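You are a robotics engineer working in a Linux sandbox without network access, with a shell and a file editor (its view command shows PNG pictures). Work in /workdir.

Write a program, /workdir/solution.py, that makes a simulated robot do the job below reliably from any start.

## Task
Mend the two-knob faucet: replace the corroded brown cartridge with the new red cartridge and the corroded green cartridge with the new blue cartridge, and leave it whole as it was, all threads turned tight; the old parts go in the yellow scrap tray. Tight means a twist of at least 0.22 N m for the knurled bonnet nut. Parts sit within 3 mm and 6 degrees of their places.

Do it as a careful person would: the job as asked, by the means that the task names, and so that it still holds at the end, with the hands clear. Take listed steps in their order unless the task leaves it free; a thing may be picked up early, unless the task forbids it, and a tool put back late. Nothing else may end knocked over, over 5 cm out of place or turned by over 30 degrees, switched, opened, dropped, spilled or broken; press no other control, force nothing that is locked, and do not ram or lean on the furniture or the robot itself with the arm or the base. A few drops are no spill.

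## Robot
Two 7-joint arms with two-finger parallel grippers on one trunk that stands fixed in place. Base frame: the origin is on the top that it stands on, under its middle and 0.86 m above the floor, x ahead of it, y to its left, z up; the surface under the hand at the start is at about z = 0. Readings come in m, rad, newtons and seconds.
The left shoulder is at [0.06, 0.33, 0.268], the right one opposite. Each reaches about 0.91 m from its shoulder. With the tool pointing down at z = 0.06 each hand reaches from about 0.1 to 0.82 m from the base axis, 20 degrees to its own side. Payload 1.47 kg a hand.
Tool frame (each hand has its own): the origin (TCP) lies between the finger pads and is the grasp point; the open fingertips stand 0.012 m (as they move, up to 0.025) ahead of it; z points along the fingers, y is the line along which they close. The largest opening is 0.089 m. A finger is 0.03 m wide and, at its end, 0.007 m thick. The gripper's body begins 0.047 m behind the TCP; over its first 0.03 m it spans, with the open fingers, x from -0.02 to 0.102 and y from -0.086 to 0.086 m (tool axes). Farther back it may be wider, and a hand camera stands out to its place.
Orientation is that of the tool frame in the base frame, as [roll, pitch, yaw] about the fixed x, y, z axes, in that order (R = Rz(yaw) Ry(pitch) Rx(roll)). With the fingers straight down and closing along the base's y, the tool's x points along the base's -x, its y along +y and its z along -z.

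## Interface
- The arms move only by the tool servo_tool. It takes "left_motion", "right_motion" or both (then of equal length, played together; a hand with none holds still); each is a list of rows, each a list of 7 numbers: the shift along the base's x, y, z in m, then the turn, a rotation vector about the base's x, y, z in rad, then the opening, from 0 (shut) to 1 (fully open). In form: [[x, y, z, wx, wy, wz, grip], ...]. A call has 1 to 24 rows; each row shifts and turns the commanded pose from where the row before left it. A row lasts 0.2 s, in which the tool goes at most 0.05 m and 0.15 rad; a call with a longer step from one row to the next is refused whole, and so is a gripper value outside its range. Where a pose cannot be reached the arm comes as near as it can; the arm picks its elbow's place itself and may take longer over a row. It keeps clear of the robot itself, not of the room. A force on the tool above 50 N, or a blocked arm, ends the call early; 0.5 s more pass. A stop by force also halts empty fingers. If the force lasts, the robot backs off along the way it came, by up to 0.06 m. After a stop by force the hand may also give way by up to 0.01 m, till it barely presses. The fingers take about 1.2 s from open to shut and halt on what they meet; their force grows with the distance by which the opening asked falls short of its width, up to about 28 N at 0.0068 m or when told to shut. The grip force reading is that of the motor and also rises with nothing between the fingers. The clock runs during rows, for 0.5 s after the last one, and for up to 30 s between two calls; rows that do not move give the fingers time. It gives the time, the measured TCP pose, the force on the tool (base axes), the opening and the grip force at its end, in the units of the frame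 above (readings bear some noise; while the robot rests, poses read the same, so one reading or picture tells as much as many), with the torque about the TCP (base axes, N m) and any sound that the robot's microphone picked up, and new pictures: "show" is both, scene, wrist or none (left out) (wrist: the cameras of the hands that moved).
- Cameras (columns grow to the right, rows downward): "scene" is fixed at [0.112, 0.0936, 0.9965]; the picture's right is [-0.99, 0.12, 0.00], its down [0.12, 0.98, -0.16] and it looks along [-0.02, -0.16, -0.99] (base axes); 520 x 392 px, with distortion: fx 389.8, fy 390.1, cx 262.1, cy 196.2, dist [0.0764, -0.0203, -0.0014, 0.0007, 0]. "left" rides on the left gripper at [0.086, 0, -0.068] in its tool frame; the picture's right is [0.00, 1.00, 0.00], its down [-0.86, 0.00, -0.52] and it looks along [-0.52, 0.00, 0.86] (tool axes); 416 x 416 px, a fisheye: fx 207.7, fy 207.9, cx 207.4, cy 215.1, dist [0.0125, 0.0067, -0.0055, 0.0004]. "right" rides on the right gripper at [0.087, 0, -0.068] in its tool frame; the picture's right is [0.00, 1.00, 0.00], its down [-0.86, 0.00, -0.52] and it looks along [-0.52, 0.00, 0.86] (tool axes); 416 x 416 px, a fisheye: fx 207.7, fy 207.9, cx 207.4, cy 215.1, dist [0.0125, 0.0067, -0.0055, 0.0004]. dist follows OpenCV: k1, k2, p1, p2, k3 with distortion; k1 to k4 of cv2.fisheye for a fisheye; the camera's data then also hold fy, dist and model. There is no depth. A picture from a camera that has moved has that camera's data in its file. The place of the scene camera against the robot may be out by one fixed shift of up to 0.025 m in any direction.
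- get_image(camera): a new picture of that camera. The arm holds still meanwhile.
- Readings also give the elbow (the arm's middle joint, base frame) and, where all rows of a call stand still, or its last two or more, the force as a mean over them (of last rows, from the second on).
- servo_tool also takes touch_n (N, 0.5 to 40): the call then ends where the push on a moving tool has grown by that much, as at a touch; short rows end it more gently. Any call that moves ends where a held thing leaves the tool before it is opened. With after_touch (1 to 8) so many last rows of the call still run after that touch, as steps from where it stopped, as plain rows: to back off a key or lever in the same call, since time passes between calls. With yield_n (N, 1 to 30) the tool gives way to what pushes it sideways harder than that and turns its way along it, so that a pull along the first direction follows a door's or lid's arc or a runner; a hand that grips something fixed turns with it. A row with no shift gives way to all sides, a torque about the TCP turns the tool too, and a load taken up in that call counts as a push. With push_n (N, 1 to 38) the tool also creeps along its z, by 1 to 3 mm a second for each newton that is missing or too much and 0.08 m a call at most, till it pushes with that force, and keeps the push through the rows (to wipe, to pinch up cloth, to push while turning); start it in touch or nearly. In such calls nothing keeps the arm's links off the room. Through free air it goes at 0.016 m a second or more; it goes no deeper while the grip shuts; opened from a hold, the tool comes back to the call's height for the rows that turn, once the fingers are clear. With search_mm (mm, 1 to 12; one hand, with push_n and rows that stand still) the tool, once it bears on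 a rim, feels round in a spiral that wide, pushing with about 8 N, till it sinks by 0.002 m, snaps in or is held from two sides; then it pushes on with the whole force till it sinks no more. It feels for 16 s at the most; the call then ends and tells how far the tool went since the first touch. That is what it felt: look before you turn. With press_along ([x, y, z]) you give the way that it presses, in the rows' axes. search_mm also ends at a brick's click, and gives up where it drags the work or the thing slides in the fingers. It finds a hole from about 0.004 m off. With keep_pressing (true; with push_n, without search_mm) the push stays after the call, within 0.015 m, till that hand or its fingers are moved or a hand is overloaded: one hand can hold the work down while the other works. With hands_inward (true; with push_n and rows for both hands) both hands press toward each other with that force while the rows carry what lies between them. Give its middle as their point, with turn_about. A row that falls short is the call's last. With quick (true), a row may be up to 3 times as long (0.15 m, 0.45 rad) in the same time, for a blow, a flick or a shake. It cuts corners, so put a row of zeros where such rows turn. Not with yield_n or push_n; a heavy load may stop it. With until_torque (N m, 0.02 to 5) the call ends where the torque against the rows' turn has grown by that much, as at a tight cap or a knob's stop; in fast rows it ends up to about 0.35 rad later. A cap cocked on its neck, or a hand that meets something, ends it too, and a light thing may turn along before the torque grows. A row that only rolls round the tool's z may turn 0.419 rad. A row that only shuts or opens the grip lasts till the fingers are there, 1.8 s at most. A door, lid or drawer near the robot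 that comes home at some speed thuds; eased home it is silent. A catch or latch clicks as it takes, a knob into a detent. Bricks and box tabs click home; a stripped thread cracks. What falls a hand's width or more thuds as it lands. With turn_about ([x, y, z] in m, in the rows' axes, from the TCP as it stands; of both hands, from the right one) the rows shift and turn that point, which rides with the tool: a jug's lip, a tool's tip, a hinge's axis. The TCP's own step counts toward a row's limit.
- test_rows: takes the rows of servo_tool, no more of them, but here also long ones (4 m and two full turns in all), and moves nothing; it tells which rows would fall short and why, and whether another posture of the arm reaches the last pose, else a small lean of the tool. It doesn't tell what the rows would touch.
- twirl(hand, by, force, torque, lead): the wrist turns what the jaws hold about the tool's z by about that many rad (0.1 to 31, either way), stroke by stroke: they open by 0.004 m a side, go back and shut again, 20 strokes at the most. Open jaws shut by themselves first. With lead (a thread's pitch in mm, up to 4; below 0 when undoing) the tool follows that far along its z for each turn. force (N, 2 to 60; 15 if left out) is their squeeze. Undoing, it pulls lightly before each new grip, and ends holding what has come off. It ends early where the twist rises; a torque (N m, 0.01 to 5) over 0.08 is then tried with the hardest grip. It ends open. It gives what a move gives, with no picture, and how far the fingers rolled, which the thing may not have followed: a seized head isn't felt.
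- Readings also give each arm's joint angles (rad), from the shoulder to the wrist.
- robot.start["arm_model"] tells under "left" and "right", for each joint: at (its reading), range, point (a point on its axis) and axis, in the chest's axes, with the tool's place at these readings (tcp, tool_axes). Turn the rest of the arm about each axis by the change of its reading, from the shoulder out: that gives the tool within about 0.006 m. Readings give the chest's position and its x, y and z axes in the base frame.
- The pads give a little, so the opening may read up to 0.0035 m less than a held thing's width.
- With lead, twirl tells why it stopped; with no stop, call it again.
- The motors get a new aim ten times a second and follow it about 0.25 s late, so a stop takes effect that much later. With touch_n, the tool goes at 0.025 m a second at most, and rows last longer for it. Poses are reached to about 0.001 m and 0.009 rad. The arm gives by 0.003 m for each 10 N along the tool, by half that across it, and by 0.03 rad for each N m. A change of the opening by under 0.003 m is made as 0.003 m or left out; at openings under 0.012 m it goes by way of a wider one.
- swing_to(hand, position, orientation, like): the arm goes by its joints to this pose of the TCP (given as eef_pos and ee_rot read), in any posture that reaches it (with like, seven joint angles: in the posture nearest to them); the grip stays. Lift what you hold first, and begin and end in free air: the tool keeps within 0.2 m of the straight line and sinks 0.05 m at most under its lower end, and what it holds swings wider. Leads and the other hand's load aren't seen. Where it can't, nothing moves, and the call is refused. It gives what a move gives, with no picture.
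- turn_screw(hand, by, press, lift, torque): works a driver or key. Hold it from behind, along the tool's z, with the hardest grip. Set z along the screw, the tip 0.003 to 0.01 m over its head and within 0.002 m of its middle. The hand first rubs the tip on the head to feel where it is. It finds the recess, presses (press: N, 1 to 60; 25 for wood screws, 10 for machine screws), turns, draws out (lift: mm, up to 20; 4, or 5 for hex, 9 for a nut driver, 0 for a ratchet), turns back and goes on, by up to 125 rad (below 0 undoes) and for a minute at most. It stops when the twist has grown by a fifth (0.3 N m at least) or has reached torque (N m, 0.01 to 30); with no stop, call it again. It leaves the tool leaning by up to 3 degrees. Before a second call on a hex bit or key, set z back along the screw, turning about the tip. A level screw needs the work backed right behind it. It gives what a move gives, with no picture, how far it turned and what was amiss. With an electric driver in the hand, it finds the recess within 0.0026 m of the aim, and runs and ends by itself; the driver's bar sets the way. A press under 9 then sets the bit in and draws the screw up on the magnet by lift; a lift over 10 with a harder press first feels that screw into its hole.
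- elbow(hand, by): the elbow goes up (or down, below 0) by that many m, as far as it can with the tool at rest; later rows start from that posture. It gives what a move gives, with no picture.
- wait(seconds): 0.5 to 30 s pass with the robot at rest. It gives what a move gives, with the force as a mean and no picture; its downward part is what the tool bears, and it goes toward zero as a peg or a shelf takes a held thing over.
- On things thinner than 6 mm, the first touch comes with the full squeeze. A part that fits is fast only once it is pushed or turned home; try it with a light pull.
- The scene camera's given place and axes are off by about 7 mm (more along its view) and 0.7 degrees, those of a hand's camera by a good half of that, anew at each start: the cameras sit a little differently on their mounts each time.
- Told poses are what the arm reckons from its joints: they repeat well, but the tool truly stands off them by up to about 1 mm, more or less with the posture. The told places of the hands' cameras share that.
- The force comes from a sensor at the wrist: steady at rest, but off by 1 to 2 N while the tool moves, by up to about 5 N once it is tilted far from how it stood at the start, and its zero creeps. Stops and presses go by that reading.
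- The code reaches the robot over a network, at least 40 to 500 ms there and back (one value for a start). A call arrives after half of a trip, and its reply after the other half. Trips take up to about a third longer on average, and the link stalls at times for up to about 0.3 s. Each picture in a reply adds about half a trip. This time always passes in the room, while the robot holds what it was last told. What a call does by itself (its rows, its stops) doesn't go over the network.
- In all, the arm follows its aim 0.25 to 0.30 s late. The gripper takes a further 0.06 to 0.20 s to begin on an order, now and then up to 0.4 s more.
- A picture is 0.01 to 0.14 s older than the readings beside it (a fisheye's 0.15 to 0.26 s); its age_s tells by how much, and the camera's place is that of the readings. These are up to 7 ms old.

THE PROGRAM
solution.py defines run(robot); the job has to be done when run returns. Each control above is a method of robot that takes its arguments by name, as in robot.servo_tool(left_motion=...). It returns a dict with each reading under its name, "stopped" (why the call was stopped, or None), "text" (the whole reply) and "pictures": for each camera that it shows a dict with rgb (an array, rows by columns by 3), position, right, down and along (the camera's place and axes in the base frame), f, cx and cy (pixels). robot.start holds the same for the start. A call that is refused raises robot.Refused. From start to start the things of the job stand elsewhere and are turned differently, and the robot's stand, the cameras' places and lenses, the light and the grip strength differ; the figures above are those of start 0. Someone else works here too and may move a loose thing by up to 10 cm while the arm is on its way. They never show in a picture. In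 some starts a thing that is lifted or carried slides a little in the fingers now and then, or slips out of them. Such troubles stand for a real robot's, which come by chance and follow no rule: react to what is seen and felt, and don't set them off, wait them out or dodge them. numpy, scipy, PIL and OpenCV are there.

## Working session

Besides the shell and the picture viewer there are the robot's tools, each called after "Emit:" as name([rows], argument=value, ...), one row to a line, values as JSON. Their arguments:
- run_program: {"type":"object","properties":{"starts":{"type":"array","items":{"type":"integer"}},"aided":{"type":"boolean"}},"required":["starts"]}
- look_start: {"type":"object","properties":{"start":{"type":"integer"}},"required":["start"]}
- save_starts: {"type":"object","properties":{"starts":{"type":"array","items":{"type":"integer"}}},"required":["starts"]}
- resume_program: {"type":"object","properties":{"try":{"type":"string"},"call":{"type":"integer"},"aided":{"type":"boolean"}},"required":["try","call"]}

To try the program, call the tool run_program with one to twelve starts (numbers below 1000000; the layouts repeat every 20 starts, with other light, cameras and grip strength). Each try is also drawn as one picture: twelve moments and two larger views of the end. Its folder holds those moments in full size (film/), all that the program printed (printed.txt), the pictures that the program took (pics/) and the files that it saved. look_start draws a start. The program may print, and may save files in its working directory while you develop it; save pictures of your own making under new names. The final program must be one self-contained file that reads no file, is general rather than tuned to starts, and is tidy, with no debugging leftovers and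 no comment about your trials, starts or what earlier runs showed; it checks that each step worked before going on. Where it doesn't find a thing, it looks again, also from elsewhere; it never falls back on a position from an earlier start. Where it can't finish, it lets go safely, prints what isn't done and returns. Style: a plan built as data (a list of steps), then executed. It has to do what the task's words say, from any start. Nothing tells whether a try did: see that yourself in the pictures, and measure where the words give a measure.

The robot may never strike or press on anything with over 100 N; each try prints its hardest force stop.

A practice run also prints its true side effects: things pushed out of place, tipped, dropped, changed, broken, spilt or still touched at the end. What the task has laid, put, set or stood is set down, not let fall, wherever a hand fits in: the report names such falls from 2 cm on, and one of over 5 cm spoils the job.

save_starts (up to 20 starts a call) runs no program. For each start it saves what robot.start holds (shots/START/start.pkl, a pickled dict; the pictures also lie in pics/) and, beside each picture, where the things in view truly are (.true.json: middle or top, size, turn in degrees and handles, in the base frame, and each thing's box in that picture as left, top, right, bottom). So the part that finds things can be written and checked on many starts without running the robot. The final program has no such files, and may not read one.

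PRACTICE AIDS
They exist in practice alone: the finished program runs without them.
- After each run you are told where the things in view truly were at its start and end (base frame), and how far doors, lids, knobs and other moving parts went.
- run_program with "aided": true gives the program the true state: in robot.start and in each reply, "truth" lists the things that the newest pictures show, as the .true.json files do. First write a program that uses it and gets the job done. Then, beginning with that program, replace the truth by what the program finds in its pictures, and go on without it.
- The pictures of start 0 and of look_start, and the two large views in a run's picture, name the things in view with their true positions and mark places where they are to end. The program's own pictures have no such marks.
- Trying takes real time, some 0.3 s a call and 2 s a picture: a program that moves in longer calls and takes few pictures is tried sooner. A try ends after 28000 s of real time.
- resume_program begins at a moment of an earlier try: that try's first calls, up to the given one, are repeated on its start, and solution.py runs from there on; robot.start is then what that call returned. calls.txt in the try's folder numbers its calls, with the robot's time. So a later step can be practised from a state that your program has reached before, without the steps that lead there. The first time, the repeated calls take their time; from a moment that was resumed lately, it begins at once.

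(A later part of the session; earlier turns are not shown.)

Emit:
run_program(starts=[130,131,132,133,134,135,136,137,138,139])

```text
start 130: the program ran to its end; ended at 1531 s after 1043 calls; force stops 0; side effects: none; picture: runs/059_start130/film.png
truly, at the start (base frame, m): new red cartridge middle [0.185, 0.026, 0.03], turned -158.0 degrees; new blue cartridge middle [0.297, 0.001, 0.042], turned -91.0 degrees; chrome spout cover middle [0.301, 0.12, 0.096], turned -90.0 degrees; red faucet knob middle [0.335, 0.171, 0.106], turned -90.0 degrees; blue faucet knob middle [0.335, 0.069, 0.106], turned -90.0 degrees; scrap top [0.345, 0.328, 0.016], turned -90.0 degrees; filling jug middle [0.307, 0.779, 0.063], turned 100.0 degrees; brush washer key middle [0.46, -0.02, 0.038], slid to -0.0 (shut 0.0, open 0.003); gel nail swatch middle [0.272, 0.58, 0.004], turned 0.0 degrees; rechargeable battery middle [0.536, 0.104, 0.058], turned 0.0 degrees; brush washer middle [0.513, -0.04, 0.073], turned -90.0 degrees; toothbrush dock plug middle [0.726, -0.14, 0.192], turned -90.0 degrees; gel nail swatch middle [0.272, 0.52, 0.004], turned 0.0 degrees; shaker cradle middle [0.505, 0.148, 0.049], turned to -0.0 degrees (shut 0.0, open 8.0); wax warmer dial middle [0.458, 0.74, 0.034], turned to 0.0 degrees (shut 0.0, open 200.0); faucet body middle [0.335, 0.12, 0.045], turned -90.0 degrees
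truly, at the end (base frame, m): chrome spout cover middle [0.303, 0.119, 0.096], turned -90.0 degrees; red faucet knob middle [0.336, 0.171, 0.106], turned -91.0 degrees; blue faucet knob middle [0.336, 0.069, 0.106], turned -90.0 degrees; corroded brown cartridge middle [0.366, 0.299, 0.046], turned -60.0 degrees; corroded green cartridge middle [0.365, 0.352, 0.046], turned -61.0 degrees; scrap top [0.347, 0.327, 0.016], turned -90.0 degrees; gel nail swatch middle [0.272, 0.58, 0.004], turned 0.0 degrees; gel nail swatch middle [0.272, 0.52, 0.004], turned 0.0 degrees; gel nail swatch middle [0.272, 0.46, 0.004], turned 0.0 degrees; nail lamp timer key middle [0.498, 0.538, 0.086], slid to -0.0 (shut 0.0, open 0.003); beaker middle [0.26, -0.37, 0.043], turned 0.0 degrees; flosser wand middle [0.471, -0.39, 0.126], turned -90.0 degrees; nail lamp middle [0.483, 0.51, 0.042], turned -90.0 degrees; yellow scrap tray middle [0.347, 0.327, 0.023], turned -90.0 degrees; flosser switch middle [0.492, -0.335, 0.038], turned to -0.0 degrees (shut 0.0, open 50.0); wax warmer middle [0.547, 0.74, 0.057], turned -90.0 degrees
truly, parts that move: brush washer key slides from 0 (shut) to 3 (open) mm: -0 at the start, -0 to -0 on the way, -0 at the end; shaker cradle turns from 0 (shut) to 8 (open) degrees: -0 at the start, -0 to -0 on the way, -0 at the end; wax warmer dial turns from 0 (shut) to 200 (open) degrees: 0 at the start, 0 to 0 on the way, 0 at the end; wax warmer lid turns from 0 (shut) to 105 (open) degrees: -0 at the start, -0 to -0 on the way, -0 at the end; nail lamp timer key slides from 0 (shut) to 3 (open) mm: -0 at the start, -0 to -0 on the way, -0 at the end; flosser switch turns from 0 (shut) to 50 (open) degrees: -0 at the start, -0 to -0 on the way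, -0 at the end; charger switch turns from 0 (shut) to 50 (open) degrees: -0 at the start, -0 to -0 on the way, -0 at the end; shaker start key slides from 0 (shut) to 3 (open) mm: -0 at the start, -0 to -0 on the way, -0 at the end
The faucet is mended.

start 131: the program ran to its end; ended at 1909 s after 1195 calls; force stops 0; side effects: none; picture: runs/059_start131/film.png
truly, at the start (base frame, m): new red cartridge middle [0.223, -0.162, 0.042], turned 10.0 degrees; new blue cartridge middle [0.297, -0.147, 0.042], turned -152.0 degrees; chrome spout cover middle [0.301, -0.03, 0.096], turned -90.0 degrees; red faucet knob middle [0.335, 0.021, 0.106], turned -90.0 degrees; blue faucet knob middle [0.335, -0.081, 0.106], turned -90.0 degrees; scrap top [0.345, 0.178, 0.016], turned -90.0 degrees; brush washer key middle [0.46, -0.17, 0.038], slid to -0.0 (shut 0.0, open 0.003); brush washer middle [0.513, -0.19, 0.073], turned -90.0 degrees; rechargeable battery middle [0.536, -0.046, 0.058], turned 0.0 degrees; faucet body middle [0.335, -0.03, 0.045], turned -90.0 degrees; shaker start key middle [0.46, 0.015, 0.035], slid to -0.0 (shut 0.0, open 0.003); yellow scrap tray middle [0.345, 0.178, 0.023], turned -90.0 degrees; shaker cradle middle [0.505, -0.002, 0.049], turned to -0.0 degrees (shut 0.0, open 8.0); charger switch middle [0.515, 0.19, 0.027], turned to -0.0 degrees (shut 0.0, open 50.0); toothbrush dock plug middle [0.726, -0.29, 0.192], turned -90.0 degrees; polish shaker middle [0.498, -0.01, 0.03], turned -90.0 degrees
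truly, at the end (base frame, m): chrome spout cover middle [0.304, -0.029, 0.096], turned -90.0 degrees; red faucet knob middle [0.338, 0.022, 0.106], turned -88.0 degrees; blue faucet knob middle [0.338, -0.08, 0.106], turned -96.0 degrees; corroded brown cartridge middle [0.368, 0.152, 0.046], turned -85.0 degrees; corroded green cartridge middle [0.327, 0.206, 0.046], turned -63.0 degrees; scrap top [0.347, 0.179, 0.016], turned -90.0 degrees; filling jug middle [0.307, 0.629, 0.063], turned 100.0 degrees; beaker middle [0.26, -0.52, 0.043], turned 0.0 degrees; flosser wand middle [0.471, -0.54, 0.126], turned -90.0 degrees; gel nail swatch middle [0.272, 0.43, 0.004], turned 0.0 degrees; wax warmer dial middle [0.458, 0.59, 0.034], turned to 0.0 degrees (shut 0.0, open 200.0); wax warmer lid middle [0.55, 0.59, 0.12], turned to -0.0 degrees (shut 0.0, open 105.0); gel nail swatch middle [0.272, 0.37, 0.004], turned 0.0 degrees; flosser switch middle [0.492, -0.485, 0.038], turned to -0.0 degrees (shut 0.0, open 50.0); wax pot middle [0.55, 0.574, 0.089], turned -90.0 degrees; nail lamp timer key middle [0.498, 0.388, 0.086], slid to -0.0 (shut 0.0, open 0.003)
truly, parts that move: brush washer key slides from 0 (shut) to 3 (open) mm: -0 at the start, -0 to -0 on the way, -0 at the end; shaker start key slides from 0 (shut) to 3 (open) mm: -0 at the start, -0 to -0 on the way, -0 at the end; shaker cradle turns from 0 (shut) to 8 (open) degrees: -0 at the start, -0 to -0 on the way, -0 at the end; charger switch turns from 0 (shut) to 50 (open) degrees: -0 at the start, -0 to -0 on the way, -0 at the end; flosser switch turns from 0 (shut) to 50 (open) degrees: -0 at the start, -0 to -0 on the way, -0 at the end; nail lamp timer key slides from 0 (shut) to 3 (open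) mm: -0 at the start, -0 to -0 on the way, -0 at the end; wax warmer lid turns from 0 (shut) to 105 (open) degrees: -0 at the start, -0 to -0 on the way, -0 at the end; wax warmer dial turns from 0 (shut) to 200 (open) degrees: 0 at the start, 0 to 0 on the way, 0 at the end
The faucet is mended.

start 132: the program ran to its end; ended at 1365 s after 1105 calls; force stops 0; side effects: none; picture: runs/059_start132/film.png
truly, at the start (base frame, m): new red cartridge middle [0.152, -0.081, 0.01], turned 89.0 degrees; new blue cartridge middle [0.268, -0.113, 0.042], turned 142.0 degrees; chrome spout cover middle [0.301, 0.02, 0.096], turned -90.0 degrees; red faucet knob middle [0.335, 0.071, 0.106], turned -90.0 degrees; blue faucet knob middle [0.335, -0.031, 0.106], turned -90.0 degrees; scrap top [0.345, 0.228, 0.016], turned -90.0 degrees; shaker start key middle [0.46, 0.065, 0.035], slid to -0.0 (shut 0.0, open 0.003); shaker cradle middle [0.505, 0.048, 0.049], turned to -0.0 degrees (shut 0.0, open 8.0); charger switch middle [0.515, 0.24, 0.027], turned to -0.0 degrees (shut 0.0, open 50.0); yellow scrap tray middle [0.345, 0.228, 0.023], turned -90.0 degrees; battery charger middle [0.543, 0.2, 0.024], turned -90.0 degrees; brush washer plug middle [0.726, 0.16, 0.192], turned -90.0 degrees; faucet body middle [0.335, 0.02, 0.045], turned -90.0 degrees; battery charger plug middle [0.726, 0.22, 0.192], turned -90.0 degrees; rechargeable battery middle [0.536, 0.004, 0.058], turned 0.0 degrees; polish shaker middle [0.498, 0.04, 0.03], turned -90.0 degrees
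truly, at the end (base frame, m): chrome spout cover middle [0.303, 0.02, 0.096], turned -90.0 degrees; red faucet knob middle [0.336, 0.071, 0.106], turned -90.0 degrees; blue faucet knob middle [0.336, -0.031, 0.106], turned -89.0 degrees; corroded brown cartridge middle [0.365, 0.2, 0.046], turned -60.0 degrees; corroded green cartridge middle [0.366, 0.254, 0.046], turned -60.0 degrees; scrap top [0.346, 0.228, 0.016], turned -90.0 degrees; filling jug middle [0.307, 0.679, 0.063], turned 100.0 degrees; beaker middle [0.26, -0.47, 0.043], turned 0.0 degrees; gel nail swatch middle [0.272, 0.48, 0.004], turned 0.0 degrees; flosser wand middle [0.471, -0.49, 0.126], turned -90.0 degrees; gel nail swatch middle [0.272, 0.42, 0.004], turned 0.0 degrees; wax warmer dial middle [0.458, 0.64, 0.034], turned to 0.0 degrees (shut 0.0, open 200.0); gel nail swatch middle [0.272, 0.36, 0.004], turned 0.0 degrees; wax pot middle [0.55, 0.624, 0.089], turned -90.0 degrees; flosser switch middle [0.492, -0.435, 0.038], turned to -0.0 degrees (shut 0.0, open 50.0); wax warmer middle [0.547, 0.64, 0.057], turned -90.0 degrees
truly, parts that move: shaker start key slides from 0 (shut) to 3 (open) mm: -0 at the start, -0 to -0 on the way, -0 at the end; shaker cradle turns from 0 (shut) to 8 (open) degrees: -0 at the start, -0 to -0 on the way, -0 at the end; charger switch turns from 0 (shut) to 50 (open) degrees: -0 at the start, -0 to -0 on the way, -0 at the end; brush washer key slides from 0 (shut) to 3 (open) mm: -0 at the start, -0 to -0 on the way, -0 at the end; flosser switch turns from 0 (shut) to 50 (open) degrees: -0 at the start, -0 to -0 on the way, -0 at the end; nail lamp timer key slides from 0 (shut) to 3 (open) mm: -0 at the start, -0 to -0 on the way, -0 at the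 end; wax warmer dial turns from 0 (shut) to 200 (open) degrees: 0 at the start, 0 to 0 on the way, 0 at the end; wax warmer lid turns from 0 (shut) to 105 (open) degrees: -0 at the start, -0 to -0 on the way, -0 at the end
The faucet is mended.

start 133: the program ran to its end; ended at 1299 s after 1038 calls; force stops 0; side effects: none; picture: runs/059_start133/film.png
truly, at the start (base frame, m): new red cartridge middle [0.306, -0.247, 0.042], turned -84.0 degrees; new blue cartridge middle [0.199, -0.141, 0.042], turned 99.0 degrees; chrome spout cover middle [0.301, -0.03, 0.096], turned -90.0 degrees; red faucet knob middle [0.335, 0.021, 0.106], turned -90.0 degrees; blue faucet knob middle [0.335, -0.081, 0.106], turned -90.0 degrees; scrap top [0.345, 0.178, 0.016], turned -90.0 degrees; brush washer key middle [0.46, -0.17, 0.038], slid to -0.0 (shut 0.0, open 0.003); brush washer middle [0.513, -0.19, 0.073], turned -90.0 degrees; rechargeable battery middle [0.536, -0.046, 0.058], turned 0.0 degrees; faucet body middle [0.335, -0.03, 0.045], turned -90.0 degrees; yellow scrap tray middle [0.345, 0.178, 0.023], turned -90.0 degrees; shaker start key middle [0.46, 0.015, 0.035], slid to -0.0 (shut 0.0, open 0.003); toothbrush dock plug middle [0.726, -0.29, 0.192], turned -90.0 degrees; shaker cradle middle [0.505, -0.002, 0.049], turned to -0.0 degrees (shut 0.0, open 8.0); water flosser plug middle [0.726, -0.35, 0.192], turned -90.0 degrees; charger switch middle [0.515, 0.19, 0.027], turned to -0.0 degrees (shut 0.0, open 50.0)
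truly, at the end (base frame, m): chrome spout cover middle [0.302, -0.029, 0.096], turned -90.0 degrees; red faucet knob middle [0.337, 0.021, 0.106], turned -90.0 degrees; blue faucet knob middle [0.336, -0.081, 0.106], turned -90.0 degrees; corroded brown cartridge middle [0.366, 0.151, 0.046], turned -61.0 degrees; corroded green cartridge middle [0.367, 0.206, 0.046], turned -89.0 degrees; scrap top [0.346, 0.179, 0.016], turned -90.0 degrees; filling jug middle [0.307, 0.629, 0.063], turned 100.0 degrees; beaker middle [0.26, -0.52, 0.043], turned 0.0 degrees; flosser wand middle [0.471, -0.54, 0.126], turned -90.0 degrees; gel nail swatch middle [0.272, 0.43, 0.004], turned 0.0 degrees; wax warmer dial middle [0.458, 0.59, 0.034], turned to 0.0 degrees (shut 0.0, open 200.0); wax warmer lid middle [0.55, 0.59, 0.12], turned to -0.0 degrees (shut 0.0, open 105.0); gel nail swatch middle [0.272, 0.37, 0.004], turned 0.0 degrees; flosser switch middle [0.492, -0.485, 0.038], turned to -0.0 degrees (shut 0.0, open 50.0); wax pot middle [0.55, 0.574, 0.089], turned -90.0 degrees; nail lamp timer key middle [0.498, 0.388, 0.086], slid to -0.0 (shut 0.0, open 0.003)
truly, parts that move: brush washer key slides from 0 (shut) to 3 (open) mm: -0 at the start, -0 to -0 on the way, -0 at the end; shaker start key slides from 0 (shut) to 3 (open) mm: -0 at the start, -0 to -0 on the way, -0 at the end; shaker cradle turns from 0 (shut) to 8 (open) degrees: -0 at the start, -0 to -0 on the way, -0 at the end; charger switch turns from 0 (shut) to 50 (open) degrees: -0 at the start, -0 to -0 on the way, -0 at the end; flosser switch turns from 0 (shut) to 50 (open) degrees: -0 at the start, -0 to -0 on the way, -0 at the end; nail lamp timer key slides from 0 (shut) to 3 (open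) mm: -0 at the start, -0 to -0 on the way, -0 at the end; wax warmer lid turns from 0 (shut) to 105 (open) degrees: -0 at the start, -0 to -0 on the way, -0 at the end; wax warmer dial turns from 0 (shut) to 200 (open) degrees: 0 at the start, 0 to 0 on the way, 0 at the end
The faucet is mended.

start 134: the program ran to its end; ended at 1455 s after 1180 calls; force stops 0; side effects: none; picture: runs/059_start134/film.png
truly, at the start (base frame, m): new red cartridge middle [0.341, -0.051, 0.042], turned 24.0 degrees; new blue cartridge middle [0.279, -0.176, 0.042], turned -36.0 degrees; chrome spout cover middle [0.251, -0.03, 0.096], turned -90.0 degrees; red faucet knob middle [0.285, 0.021, 0.106], turned -90.0 degrees; blue faucet knob middle [0.285, -0.081, 0.106], turned -90.0 degrees; scrap top [0.172, -0.018, 0.016], turned 9.0 degrees; shaker start key middle [0.41, 0.015, 0.035], slid to -0.0 (shut 0.0, open 0.003); shaker cradle middle [0.455, -0.002, 0.049], turned to -0.0 degrees (shut 0.0, open 8.0); charger switch middle [0.465, 0.19, 0.027], turned to -0.0 degrees (shut 0.0, open 50.0); faucet body middle [0.285, -0.03, 0.045], turned -90.0 degrees; rechargeable battery middle [0.486, -0.046, 0.058], turned 0.0 degrees; polish shaker middle [0.448, -0.01, 0.03], turned -90.0 degrees; battery charger middle [0.493, 0.15, 0.024], turned -90.0 degrees; brush washer plug middle [0.676, 0.11, 0.192], turned -90.0 degrees; battery charger plug middle [0.676, 0.17, 0.192], turned -90.0 degrees; brush washer key middle [0.41, -0.17, 0.038], slid to -0.0 (shut 0.0, open 0.003)
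truly, at the end (base frame, m): chrome spout cover middle [0.254, -0.03, 0.096], turned -91.0 degrees; red faucet knob middle [0.287, 0.02, 0.106], turned -90.0 degrees; blue faucet knob middle [0.286, -0.082, 0.106], turned -92.0 degrees; corroded brown cartridge middle [0.203, -0.033, 0.046], turned -120.0 degrees; corroded green cartridge middle [0.198, 0.003, 0.046], turned 89.0 degrees; scrap top [0.173, -0.019, 0.016], turned 9.0 degrees; filling jug middle [0.257, 0.629, 0.063], turned 100.0 degrees; beaker middle [0.21, -0.52, 0.043], turned 0.0 degrees; flosser wand middle [0.421, -0.54, 0.126], turned -90.0 degrees; wax warmer lid middle [0.5, 0.59, 0.12], turned to -0.0 degrees (shut 0.0, open 105.0); wax warmer dial middle [0.408, 0.59, 0.034], turned to 0.0 degrees (shut 0.0, open 200.0); wax pot middle [0.5, 0.574, 0.089], turned -90.0 degrees; gel nail swatch middle [0.222, 0.43, 0.004], turned 0.0 degrees; flosser switch middle [0.442, -0.485, 0.038], turned to -0.0 degrees (shut 0.0, open 50.0); nail lamp timer key middle [0.448, 0.388, 0.086], slid to -0.0 (shut 0.0, open 0.003); wax warmer middle [0.497, 0.59, 0.057], turned -90.0 degrees
truly, parts that move: shaker start key slides from 0 (shut) to 3 (open) mm: -0 at the start, -0 to -0 on the way, -0 at the end; shaker cradle turns from 0 (shut) to 8 (open) degrees: -0 at the start, -0 to -0 on the way, -0 at the end; charger switch turns from 0 (shut) to 50 (open) degrees: -0 at the start, -0 to -0 on the way, -0 at the end; brush washer key slides from 0 (shut) to 3 (open) mm: -0 at the start, -0 to -0 on the way, -0 at the end; flosser switch turns from 0 (shut) to 50 (open) degrees: -0 at the start, -0 to -0 on the way, -0 at the end; nail lamp timer key slides from 0 (shut) to 3 (open) mm: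 -0 at the start, -0 to -0 on the way, -0 at the end; wax warmer lid turns from 0 (shut) to 105 (open) degrees: -0 at the start, -0 to -0 on the way, -0 at the end; wax warmer dial turns from 0 (shut) to 200 (open) degrees: 0 at the start, 0 to 0 on the way, 0 at the end
The faucet is mended.

start 135: the program ran to its end; ended at 1752 s after 1163 calls; force stops 0; side effects: none; picture: runs/059_start135/film.png
truly, at the start (base frame, m): new red cartridge middle [0.265, -0.215, 0.042], turned 146.0 degrees; new blue cartridge middle [0.227, -0.163, 0.042], turned 18.0 degrees; chrome spout cover middle [0.301, -0.03, 0.096], turned -90.0 degrees; red faucet knob middle [0.335, 0.021, 0.106], turned -90.0 degrees; blue faucet knob middle [0.335, -0.081, 0.106], turned -90.0 degrees; scrap top [0.345, 0.178, 0.016], turned -90.0 degrees; faucet body middle [0.335, -0.03, 0.045], turned -90.0 degrees; shaker start key middle [0.46, 0.015, 0.035], slid to -0.0 (shut 0.0, open 0.003); shaker cradle middle [0.505, -0.002, 0.049], turned to -0.0 degrees (shut 0.0, open 8.0); yellow scrap tray middle [0.345, 0.178, 0.023], turned -90.0 degrees; rechargeable battery middle [0.536, -0.046, 0.058], turned 0.0 degrees; brush washer key middle [0.46, -0.17, 0.038], slid to -0.0 (shut 0.0, open 0.003); polish shaker middle [0.498, -0.01, 0.03], turned -90.0 degrees; faucet repair board middle [0.295, -0.03, 0.02], turned -90.0 degrees; charger switch middle [0.515, 0.19, 0.027], turned to -0.0 degrees (shut 0.0, open 50.0); brush washer plug middle [0.726, 0.11, 0.192], turned -90.0 degrees
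truly, at the end (base frame, m): chrome spout cover middle [0.303, -0.028, 0.096], turned -91.0 degrees; red faucet knob middle [0.337, 0.022, 0.106], turned -90.0 degrees; blue faucet knob middle [0.336, -0.08, 0.106], turned -90.0 degrees; corroded brown cartridge middle [0.367, 0.154, 0.046], turned -89.0 degrees; corroded green cartridge middle [0.369, 0.208, 0.046], turned -90.0 degrees; scrap top [0.346, 0.179, 0.016], turned -90.0 degrees; filling jug middle [0.307, 0.629, 0.063], turned 100.0 degrees; beaker middle [0.26, -0.52, 0.043], turned 0.0 degrees; flosser wand middle [0.471, -0.54, 0.126], turned -90.0 degrees; gel nail swatch middle [0.272, 0.43, 0.004], turned 0.0 degrees; wax warmer dial middle [0.458, 0.59, 0.034], turned to 0.0 degrees (shut 0.0, open 200.0); wax warmer lid middle [0.55, 0.59, 0.12], turned to -0.0 degrees (shut 0.0, open 105.0); gel nail swatch middle [0.272, 0.37, 0.004], turned 0.0 degrees; flosser switch middle [0.492, -0.485, 0.038], turned to -0.0 degrees (shut 0.0, open 50.0); wax pot middle [0.55, 0.574, 0.089], turned -90.0 degrees; nail lamp timer key middle [0.498, 0.388, 0.086], slid to -0.0 (shut 0.0, open 0.003)
truly, parts that move: shaker start key slides from 0 (shut) to 3 (open) mm: -0 at the start, -0 to -0 on the way, -0 at the end; shaker cradle turns from 0 (shut) to 8 (open) degrees: -0 at the start, -0 to -0 on the way, -0 at the end; brush washer key slides from 0 (shut) to 3 (open) mm: -0 at the start, -0 to -0 on the way, -0 at the end; charger switch turns from 0 (shut) to 50 (open) degrees: -0 at the start, -0 to -0 on the way, -0 at the end; flosser switch turns from 0 (shut) to 50 (open) degrees: -0 at the start, -0 to -0 on the way, -0 at the end; nail lamp timer key slides from 0 (shut) to 3 (open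) mm: -0 at the start, -0 to -0 on the way, -0 at the end; wax warmer lid turns from 0 (shut) to 105 (open) degrees: -0 at the start, -0 to -0 on the way, -0 at the end; wax warmer dial turns from 0 (shut) to 200 (open) degrees: 0 at the start, 0 to 0 on the way, 0 at the end
The faucet is mended.

start 136: the program ran to its end; ended at 1441 s after 1153 calls; force stops 0; side effects: none; picture: runs/059_start136/film.png
truly, at the start (base frame, m): new red cartridge middle [0.098, -0.141, 0.01], turned -91.0 degrees; new blue cartridge middle [0.247, -0.102, 0.042], turned -78.0 degrees; chrome spout cover middle [0.251, 0.07, 0.096], turned -90.0 degrees; red faucet knob middle [0.285, 0.121, 0.106], turned -90.0 degrees; blue faucet knob middle [0.285, 0.019, 0.106], turned -90.0 degrees; scrap top [0.295, 0.278, 0.016], turned -90.0 degrees; shaker start key middle [0.41, 0.115, 0.035], slid to -0.0 (shut 0.0, open 0.003); shaker cradle middle [0.455, 0.098, 0.049], turned to -0.0 degrees (shut 0.0, open 8.0); yellow scrap tray middle [0.295, 0.278, 0.023], turned -90.0 degrees; battery charger middle [0.493, 0.25, 0.024], turned -90.0 degrees; battery charger plug middle [0.676, 0.27, 0.192], turned -90.0 degrees; brush washer plug middle [0.676, 0.21, 0.192], turned -90.0 degrees; rechargeable battery middle [0.486, 0.054, 0.058], turned 0.0 degrees; gauze box middle [0.577, 0.036, 0.543], turned -98.0 degrees; polish shaker middle [0.448, 0.09, 0.03], turned -90.0 degrees; faucet body middle [0.285, 0.07, 0.045], turned -90.0 degrees
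truly, at the end (base frame, m): chrome spout cover middle [0.253, 0.071, 0.096], turned -90.0 degrees; red faucet knob middle [0.286, 0.121, 0.106], turned -89.0 degrees; blue faucet knob middle [0.286, 0.019, 0.106], turned -90.0 degrees; corroded brown cartridge middle [0.314, 0.251, 0.046], turned -60.0 degrees; corroded green cartridge middle [0.315, 0.305, 0.046], turned -60.0 degrees; scrap top [0.297, 0.279, 0.016], turned -90.0 degrees; filling jug middle [0.257, 0.729, 0.063], turned 100.0 degrees; nail lamp timer key middle [0.448, 0.488, 0.086], slid to -0.0 (shut 0.0, open 0.003); flosser wand middle [0.421, -0.44, 0.126], turned -90.0 degrees; gel nail swatch middle [0.222, 0.53, 0.004], turned 0.0 degrees; beaker middle [0.21, -0.42, 0.043], turned 0.0 degrees; gel nail swatch middle [0.222, 0.47, 0.004], turned 0.0 degrees; gel nail swatch middle [0.222, 0.41, 0.004], turned 0.0 degrees; nail lamp middle [0.433, 0.46, 0.042], turned -90.0 degrees; flosser switch middle [0.442, -0.385, 0.038], turned to -0.0 degrees (shut 0.0, open 50.0); wax warmer middle [0.497, 0.69, 0.057], turned -90.0 degrees
truly, parts that move: shaker start key slides from 0 (shut) to 3 (open) mm: -0 at the start, -0 to -0 on the way, -0 at the end; shaker cradle turns from 0 (shut) to 8 (open) degrees: -0 at the start, -0 to -0 on the way, -0 at the end; nail lamp timer key slides from 0 (shut) to 3 (open) mm: -0 at the start, -0 to -0 on the way, -0 at the end; brush washer key slides from 0 (shut) to 3 (open) mm: -0 at the start, -0 to -0 on the way, -0 at the end; flosser switch turns from 0 (shut) to 50 (open) degrees: -0 at the start, -0 to -0 on the way, -0 at the end; charger switch turns from 0 (shut) to 50 (open) degrees: -0 at the start, -0 to -0 on the way, -0 at the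 end; wax warmer lid turns from 0 (shut) to 105 (open) degrees: -0 at the start, -0 to -0 on the way, -0 at the end; wax warmer dial turns from 0 (shut) to 200 (open) degrees: 0 at the start, 0 to 0 on the way, 0 at the end
The faucet is mended.

start 137: the program ran to its end; ended at 1418 s after 1057 calls; force stops 0; side effects: none; picture: runs/059_start137/film.png
truly, at the start (base frame, m): new red cartridge middle [0.134, -0.009, 0.03], turned 24.0 degrees; new blue cartridge middle [0.307, -0.136, 0.042], turned -127.0 degrees; chrome spout cover middle [0.251, 0.07, 0.096], turned -90.0 degrees; red faucet knob middle [0.285, 0.121, 0.106], turned -90.0 degrees; blue faucet knob middle [0.285, 0.019, 0.106], turned -90.0 degrees; scrap top [0.295, 0.278, 0.016], turned -90.0 degrees; nail lamp timer key middle [0.448, 0.488, 0.086], slid to -0.0 (shut 0.0, open 0.003); face mask box middle [0.575, -0.078, 0.545], turned -95.0 degrees; battery charger plug middle [0.676, 0.27, 0.192], turned -90.0 degrees; gauze box middle [0.577, 0.036, 0.543], turned -98.0 degrees; nail lamp middle [0.433, 0.46, 0.042], turned -90.0 degrees; charger switch middle [0.465, 0.29, 0.027], turned to -0.0 degrees (shut 0.0, open 50.0); brush washer plug middle [0.676, 0.21, 0.192], turned -90.0 degrees; brush washer key middle [0.41, -0.07, 0.038], slid to -0.0 (shut 0.0, open 0.003); nail lamp plug middle [0.676, 0.61, 0.192], turned -90.0 degrees; battery charger middle [0.493, 0.25, 0.024], turned -90.0 degrees
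truly, at the end (base frame, m): chrome spout cover middle [0.252, 0.068, 0.096], turned -91.0 degrees; red faucet knob middle [0.287, 0.12, 0.106], turned -91.0 degrees; blue faucet knob middle [0.285, 0.018, 0.106], turned -89.0 degrees; corroded brown cartridge middle [0.316, 0.25, 0.046], turned -63.0 degrees; corroded green cartridge middle [0.316, 0.304, 0.046], turned -61.0 degrees; scrap top [0.296, 0.277, 0.016], turned -90.0 degrees; nail lamp timer key middle [0.448, 0.488, 0.086], slid to -0.0 (shut 0.0, open 0.003); flosser wand middle [0.421, -0.44, 0.126], turned -90.0 degrees; gel nail swatch middle [0.222, 0.53, 0.004], turned 0.0 degrees; beaker middle [0.21, -0.42, 0.043], turned 0.0 degrees; gel nail swatch middle [0.222, 0.47, 0.004], turned 0.0 degrees; gel nail swatch middle [0.222, 0.41, 0.004], turned 0.0 degrees; nail lamp middle [0.433, 0.46, 0.042], turned -90.0 degrees; flosser switch middle [0.442, -0.385, 0.038], turned to -0.0 degrees (shut 0.0, open 50.0); wax warmer middle [0.497, 0.69, 0.057], turned -90.0 degrees; water flosser middle [0.501, -0.41, 0.088], turned -90.0 degrees
truly, parts that move: nail lamp timer key slides from 0 (shut) to 3 (open) mm: -0 at the start, -0 to -0 on the way, -0 at the end; charger switch turns from 0 (shut) to 50 (open) degrees: -0 at the start, -0 to -0 on the way, -0 at the end; brush washer key slides from 0 (shut) to 3 (open) mm: -0 at the start, -0 to -0 on the way, -0 at the end; wax warmer lid turns from 0 (shut) to 105 (open) degrees: -0 at the start, -0 to -0 on the way, -0 at the end; wax warmer dial turns from 0 (shut) to 200 (open) degrees: 0 at the start, 0 to 0 on the way, 0 at the end; shaker start key slides from 0 (shut) to 3 (open) mm: -0 at the start, -0 to -0 on the way, -0 at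 the end; shaker cradle turns from 0 (shut) to 8 (open) degrees: -0 at the start, -0 to -0 on the way, -0 at the end; flosser switch turns from 0 (shut) to 50 (open) degrees: -0 at the start, -0 to -0 on the way, -0 at the end
The faucet is mended.

start 138: the program ran to its end; ended at 1737 s after 1149 calls; force stops 0; side effects: none; picture: runs/059_start138/film.png
truly, at the start (base frame, m): new red cartridge middle [0.132, -0.112, 0.03], turned 80.0 degrees; new blue cartridge middle [0.334, -0.144, 0.042], turned 7.0 degrees; chrome spout cover middle [0.251, -0.03, 0.096], turned -90.0 degrees; red faucet knob middle [0.285, 0.021, 0.106], turned -90.0 degrees; blue faucet knob middle [0.285, -0.081, 0.106], turned -90.0 degrees; scrap top [0.295, 0.178, 0.016], turned -90.0 degrees; brush washer key middle [0.41, -0.17, 0.038], slid to -0.0 (shut 0.0, open 0.003); shaker start key middle [0.41, 0.015, 0.035], slid to -0.0 (shut 0.0, open 0.003); shaker cradle middle [0.455, -0.002, 0.049], turned to -0.0 degrees (shut 0.0, open 8.0); brush washer plug middle [0.676, 0.11, 0.192], turned -90.0 degrees; battery charger plug middle [0.676, 0.17, 0.192], turned -90.0 degrees; charger switch middle [0.465, 0.19, 0.027], turned to -0.0 degrees (shut 0.0, open 50.0); yellow scrap tray middle [0.295, 0.178, 0.023], turned -90.0 degrees; brush washer middle [0.463, -0.19, 0.073], turned -90.0 degrees; faucet body middle [0.285, -0.03, 0.045], turned -90.0 degrees; battery charger middle [0.493, 0.15, 0.024], turned -90.0 degrees
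truly, at the end (base frame, m): chrome spout cover middle [0.253, -0.032, 0.096], turned -90.0 degrees; red faucet knob middle [0.286, 0.019, 0.106], turned -90.0 degrees; blue faucet knob middle [0.286, -0.083, 0.106], turned -91.0 degrees; corroded brown cartridge middle [0.315, 0.149, 0.046], turned -90.0 degrees; corroded green cartridge middle [0.316, 0.203, 0.046], turned -91.0 degrees; scrap top [0.296, 0.176, 0.016], turned -90.0 degrees; filling jug middle [0.257, 0.629, 0.063], turned 100.0 degrees; beaker middle [0.21, -0.52, 0.043], turned 0.0 degrees; flosser wand middle [0.421, -0.54, 0.126], turned -90.0 degrees; wax warmer lid middle [0.5, 0.59, 0.12], turned to -0.0 degrees (shut 0.0, open 105.0); wax warmer dial middle [0.408, 0.59, 0.034], turned to 0.0 degrees (shut 0.0, open 200.0); wax pot middle [0.5, 0.574, 0.089], turned -90.0 degrees; gel nail swatch middle [0.222, 0.43, 0.004], turned 0.0 degrees; flosser switch middle [0.442, -0.485, 0.038], turned to -0.0 degrees (shut 0.0, open 50.0); nail lamp timer key middle [0.448, 0.388, 0.086], slid to -0.0 (shut 0.0, open 0.003); wax warmer middle [0.497, 0.59, 0.057], turned -90.0 degrees
truly, parts that move: brush washer key slides from 0 (shut) to 3 (open) mm: -0 at the start, -0 to -0 on the way, -0 at the end; shaker start key slides from 0 (shut) to 3 (open) mm: -0 at the start, -0 to -0 on the way, -0 at the end; shaker cradle turns from 0 (shut) to 8 (open) degrees: -0 at the start, -0 to -0 on the way, -0 at the end; charger switch turns from 0 (shut) to 50 (open) degrees: -0 at the start, -0 to -0 on the way, -0 at the end; flosser switch turns from 0 (shut) to 50 (open) degrees: -0 at the start, -0 to -0 on the way, -0 at the end; nail lamp timer key slides from 0 (shut) to 3 (open) mm: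 -0 at the start, -0 to -0 on the way, -0 at the end; wax warmer lid turns from 0 (shut) to 105 (open) degrees: -0 at the start, -0 to -0 on the way, -0 at the end; wax warmer dial turns from 0 (shut) to 200 (open) degrees: 0 at the start, 0 to 0 on the way, 0 at the end
screw_on blue nut: the blue nut slipped out of the fingers
The faucet is mended.

start 139: the program ran to its end; ended at 1664 s after 1244 calls; force stops 0; side effects: none; picture: runs/059_start139/film.png
truly, at the start (base frame, m): new red cartridge middle [0.232, -0.183, 0.042], turned 150.0 degrees; new blue cartridge middle [0.356, -0.031, 0.03], turned -156.0 degrees; chrome spout cover middle [0.251, 0.02, 0.096], turned -90.0 degrees; red faucet knob middle [0.285, 0.071, 0.106], turned -90.0 degrees; blue faucet knob middle [0.285, -0.031, 0.106], turned -90.0 degrees; scrap top [0.295, 0.228, 0.016], turned -90.0 degrees; charger switch middle [0.465, 0.24, 0.027], turned to -0.0 degrees (shut 0.0, open 50.0); battery charger plug middle [0.676, 0.22, 0.192], turned -90.0 degrees; brush washer plug middle [0.676, 0.16, 0.192], turned -90.0 degrees; shaker cradle middle [0.455, 0.048, 0.049], turned to -0.0 degrees (shut 0.0, open 8.0); battery charger middle [0.493, 0.2, 0.024], turned -90.0 degrees; shaker start key middle [0.41, 0.065, 0.035], slid to -0.0 (shut 0.0, open 0.003); yellow scrap tray middle [0.295, 0.228, 0.023], turned -90.0 degrees; rechargeable battery middle [0.486, 0.004, 0.058], turned 0.0 degrees; battery charger cord middle [0.632, 0.213, 0.059]; polish shaker middle [0.448, 0.04, 0.03], turned -90.0 degrees
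truly, at the end (base frame, m): chrome spout cover middle [0.253, 0.02, 0.096], turned -90.0 degrees; red faucet knob middle [0.286, 0.071, 0.106], turned -90.0 degrees; blue faucet knob middle [0.287, -0.031, 0.106], turned -90.0 degrees; corroded brown cartridge middle [0.316, 0.206, 0.046], turned -88.0 degrees; corroded green cartridge middle [0.319, 0.253, 0.046], turned 59.0 degrees; scrap top [0.297, 0.228, 0.016], turned -90.0 degrees; filling jug middle [0.257, 0.679, 0.063], turned 100.0 degrees; flosser wand middle [0.421, -0.49, 0.126], turned -90.0 degrees; beaker middle [0.21, -0.47, 0.043], turned 0.0 degrees; gel nail swatch middle [0.222, 0.48, 0.004], turned 0.0 degrees; wax warmer dial middle [0.408, 0.64, 0.034], turned to 0.0 degrees (shut 0.0, open 200.0); wax pot middle [0.5, 0.624, 0.089], turned -90.0 degrees; gel nail swatch middle [0.222, 0.42, 0.004], turned 0.0 degrees; flosser switch middle [0.442, -0.435, 0.038], turned to -0.0 degrees (shut 0.0, open 50.0); wax warmer middle [0.497, 0.64, 0.057], turned -90.0 degrees; gel nail swatch middle [0.222, 0.36, 0.004], turned 0.0 degrees
truly, parts that move: charger switch turns from 0 (shut) to 50 (open) degrees: -0 at the start, -0 to -0 on the way, -0 at the end; shaker cradle turns from 0 (shut) to 8 (open) degrees: -0 at the start, -0 to -0 on the way, -0 at the end; shaker start key slides from 0 (shut) to 3 (open) mm: -0 at the start, -0 to -0 on the way, -0 at the end; brush washer key slides from 0 (shut) to 3 (open) mm: -0 at the start, -0 to -0 on the way, -0 at the end; nail lamp timer key slides from 0 (shut) to 3 (open) mm: -0 at the start, -0 to -0 on the way, -0 at the end; flosser switch turns from 0 (shut) to 50 (open) degrees: -0 at the start, -0 to -0 on the way, -0 at the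 end; wax warmer lid turns from 0 (shut) to 105 (open) degrees: -0 at the start, -0 to -0 on the way, -0 at the end; wax warmer dial turns from 0 (shut) to 200 (open) degrees: 0 at the start, 0 to 0 on the way, 0 at the end
The faucet is mended.
```

```bash
cd /workdir; ls runs/059_start131 runs/059_start131/film; python3 - <<'E'
import cv2, numpy as np
ims=[]
for n in range(130,140):
    im=cv2.imread(f'runs/059_start{n}/film.png')
    c=cv2.resize(im[400:600,986:1253],None,fx=1.5,fy=1.5,interpolation=cv2.INTER_CUBIC)
    cv2.putText(c,str(n),(5,290),0,0.8,(0,0,255),2); ims.append(c)
ims+= [np.zeros_like(ims[0])]*2
cv2.imwrite('dev/ends_059.png',np.vstack([np.hstack(ims[i:i+4]) for i in (0,4,8)]))
E
```

```text
runs/059_start131:
calls.txt
film
film.png
pics
printed.txt
solution.py

runs/059_start131/film:
00_0s.png
01_56s.png
02_107s.png
03_172s.png
04_285s.png
05_440s.png
06_673s.png
07_827s.png
08_1018s.png
09_1253s.png
10_1546s.png
11_1909s.png
```

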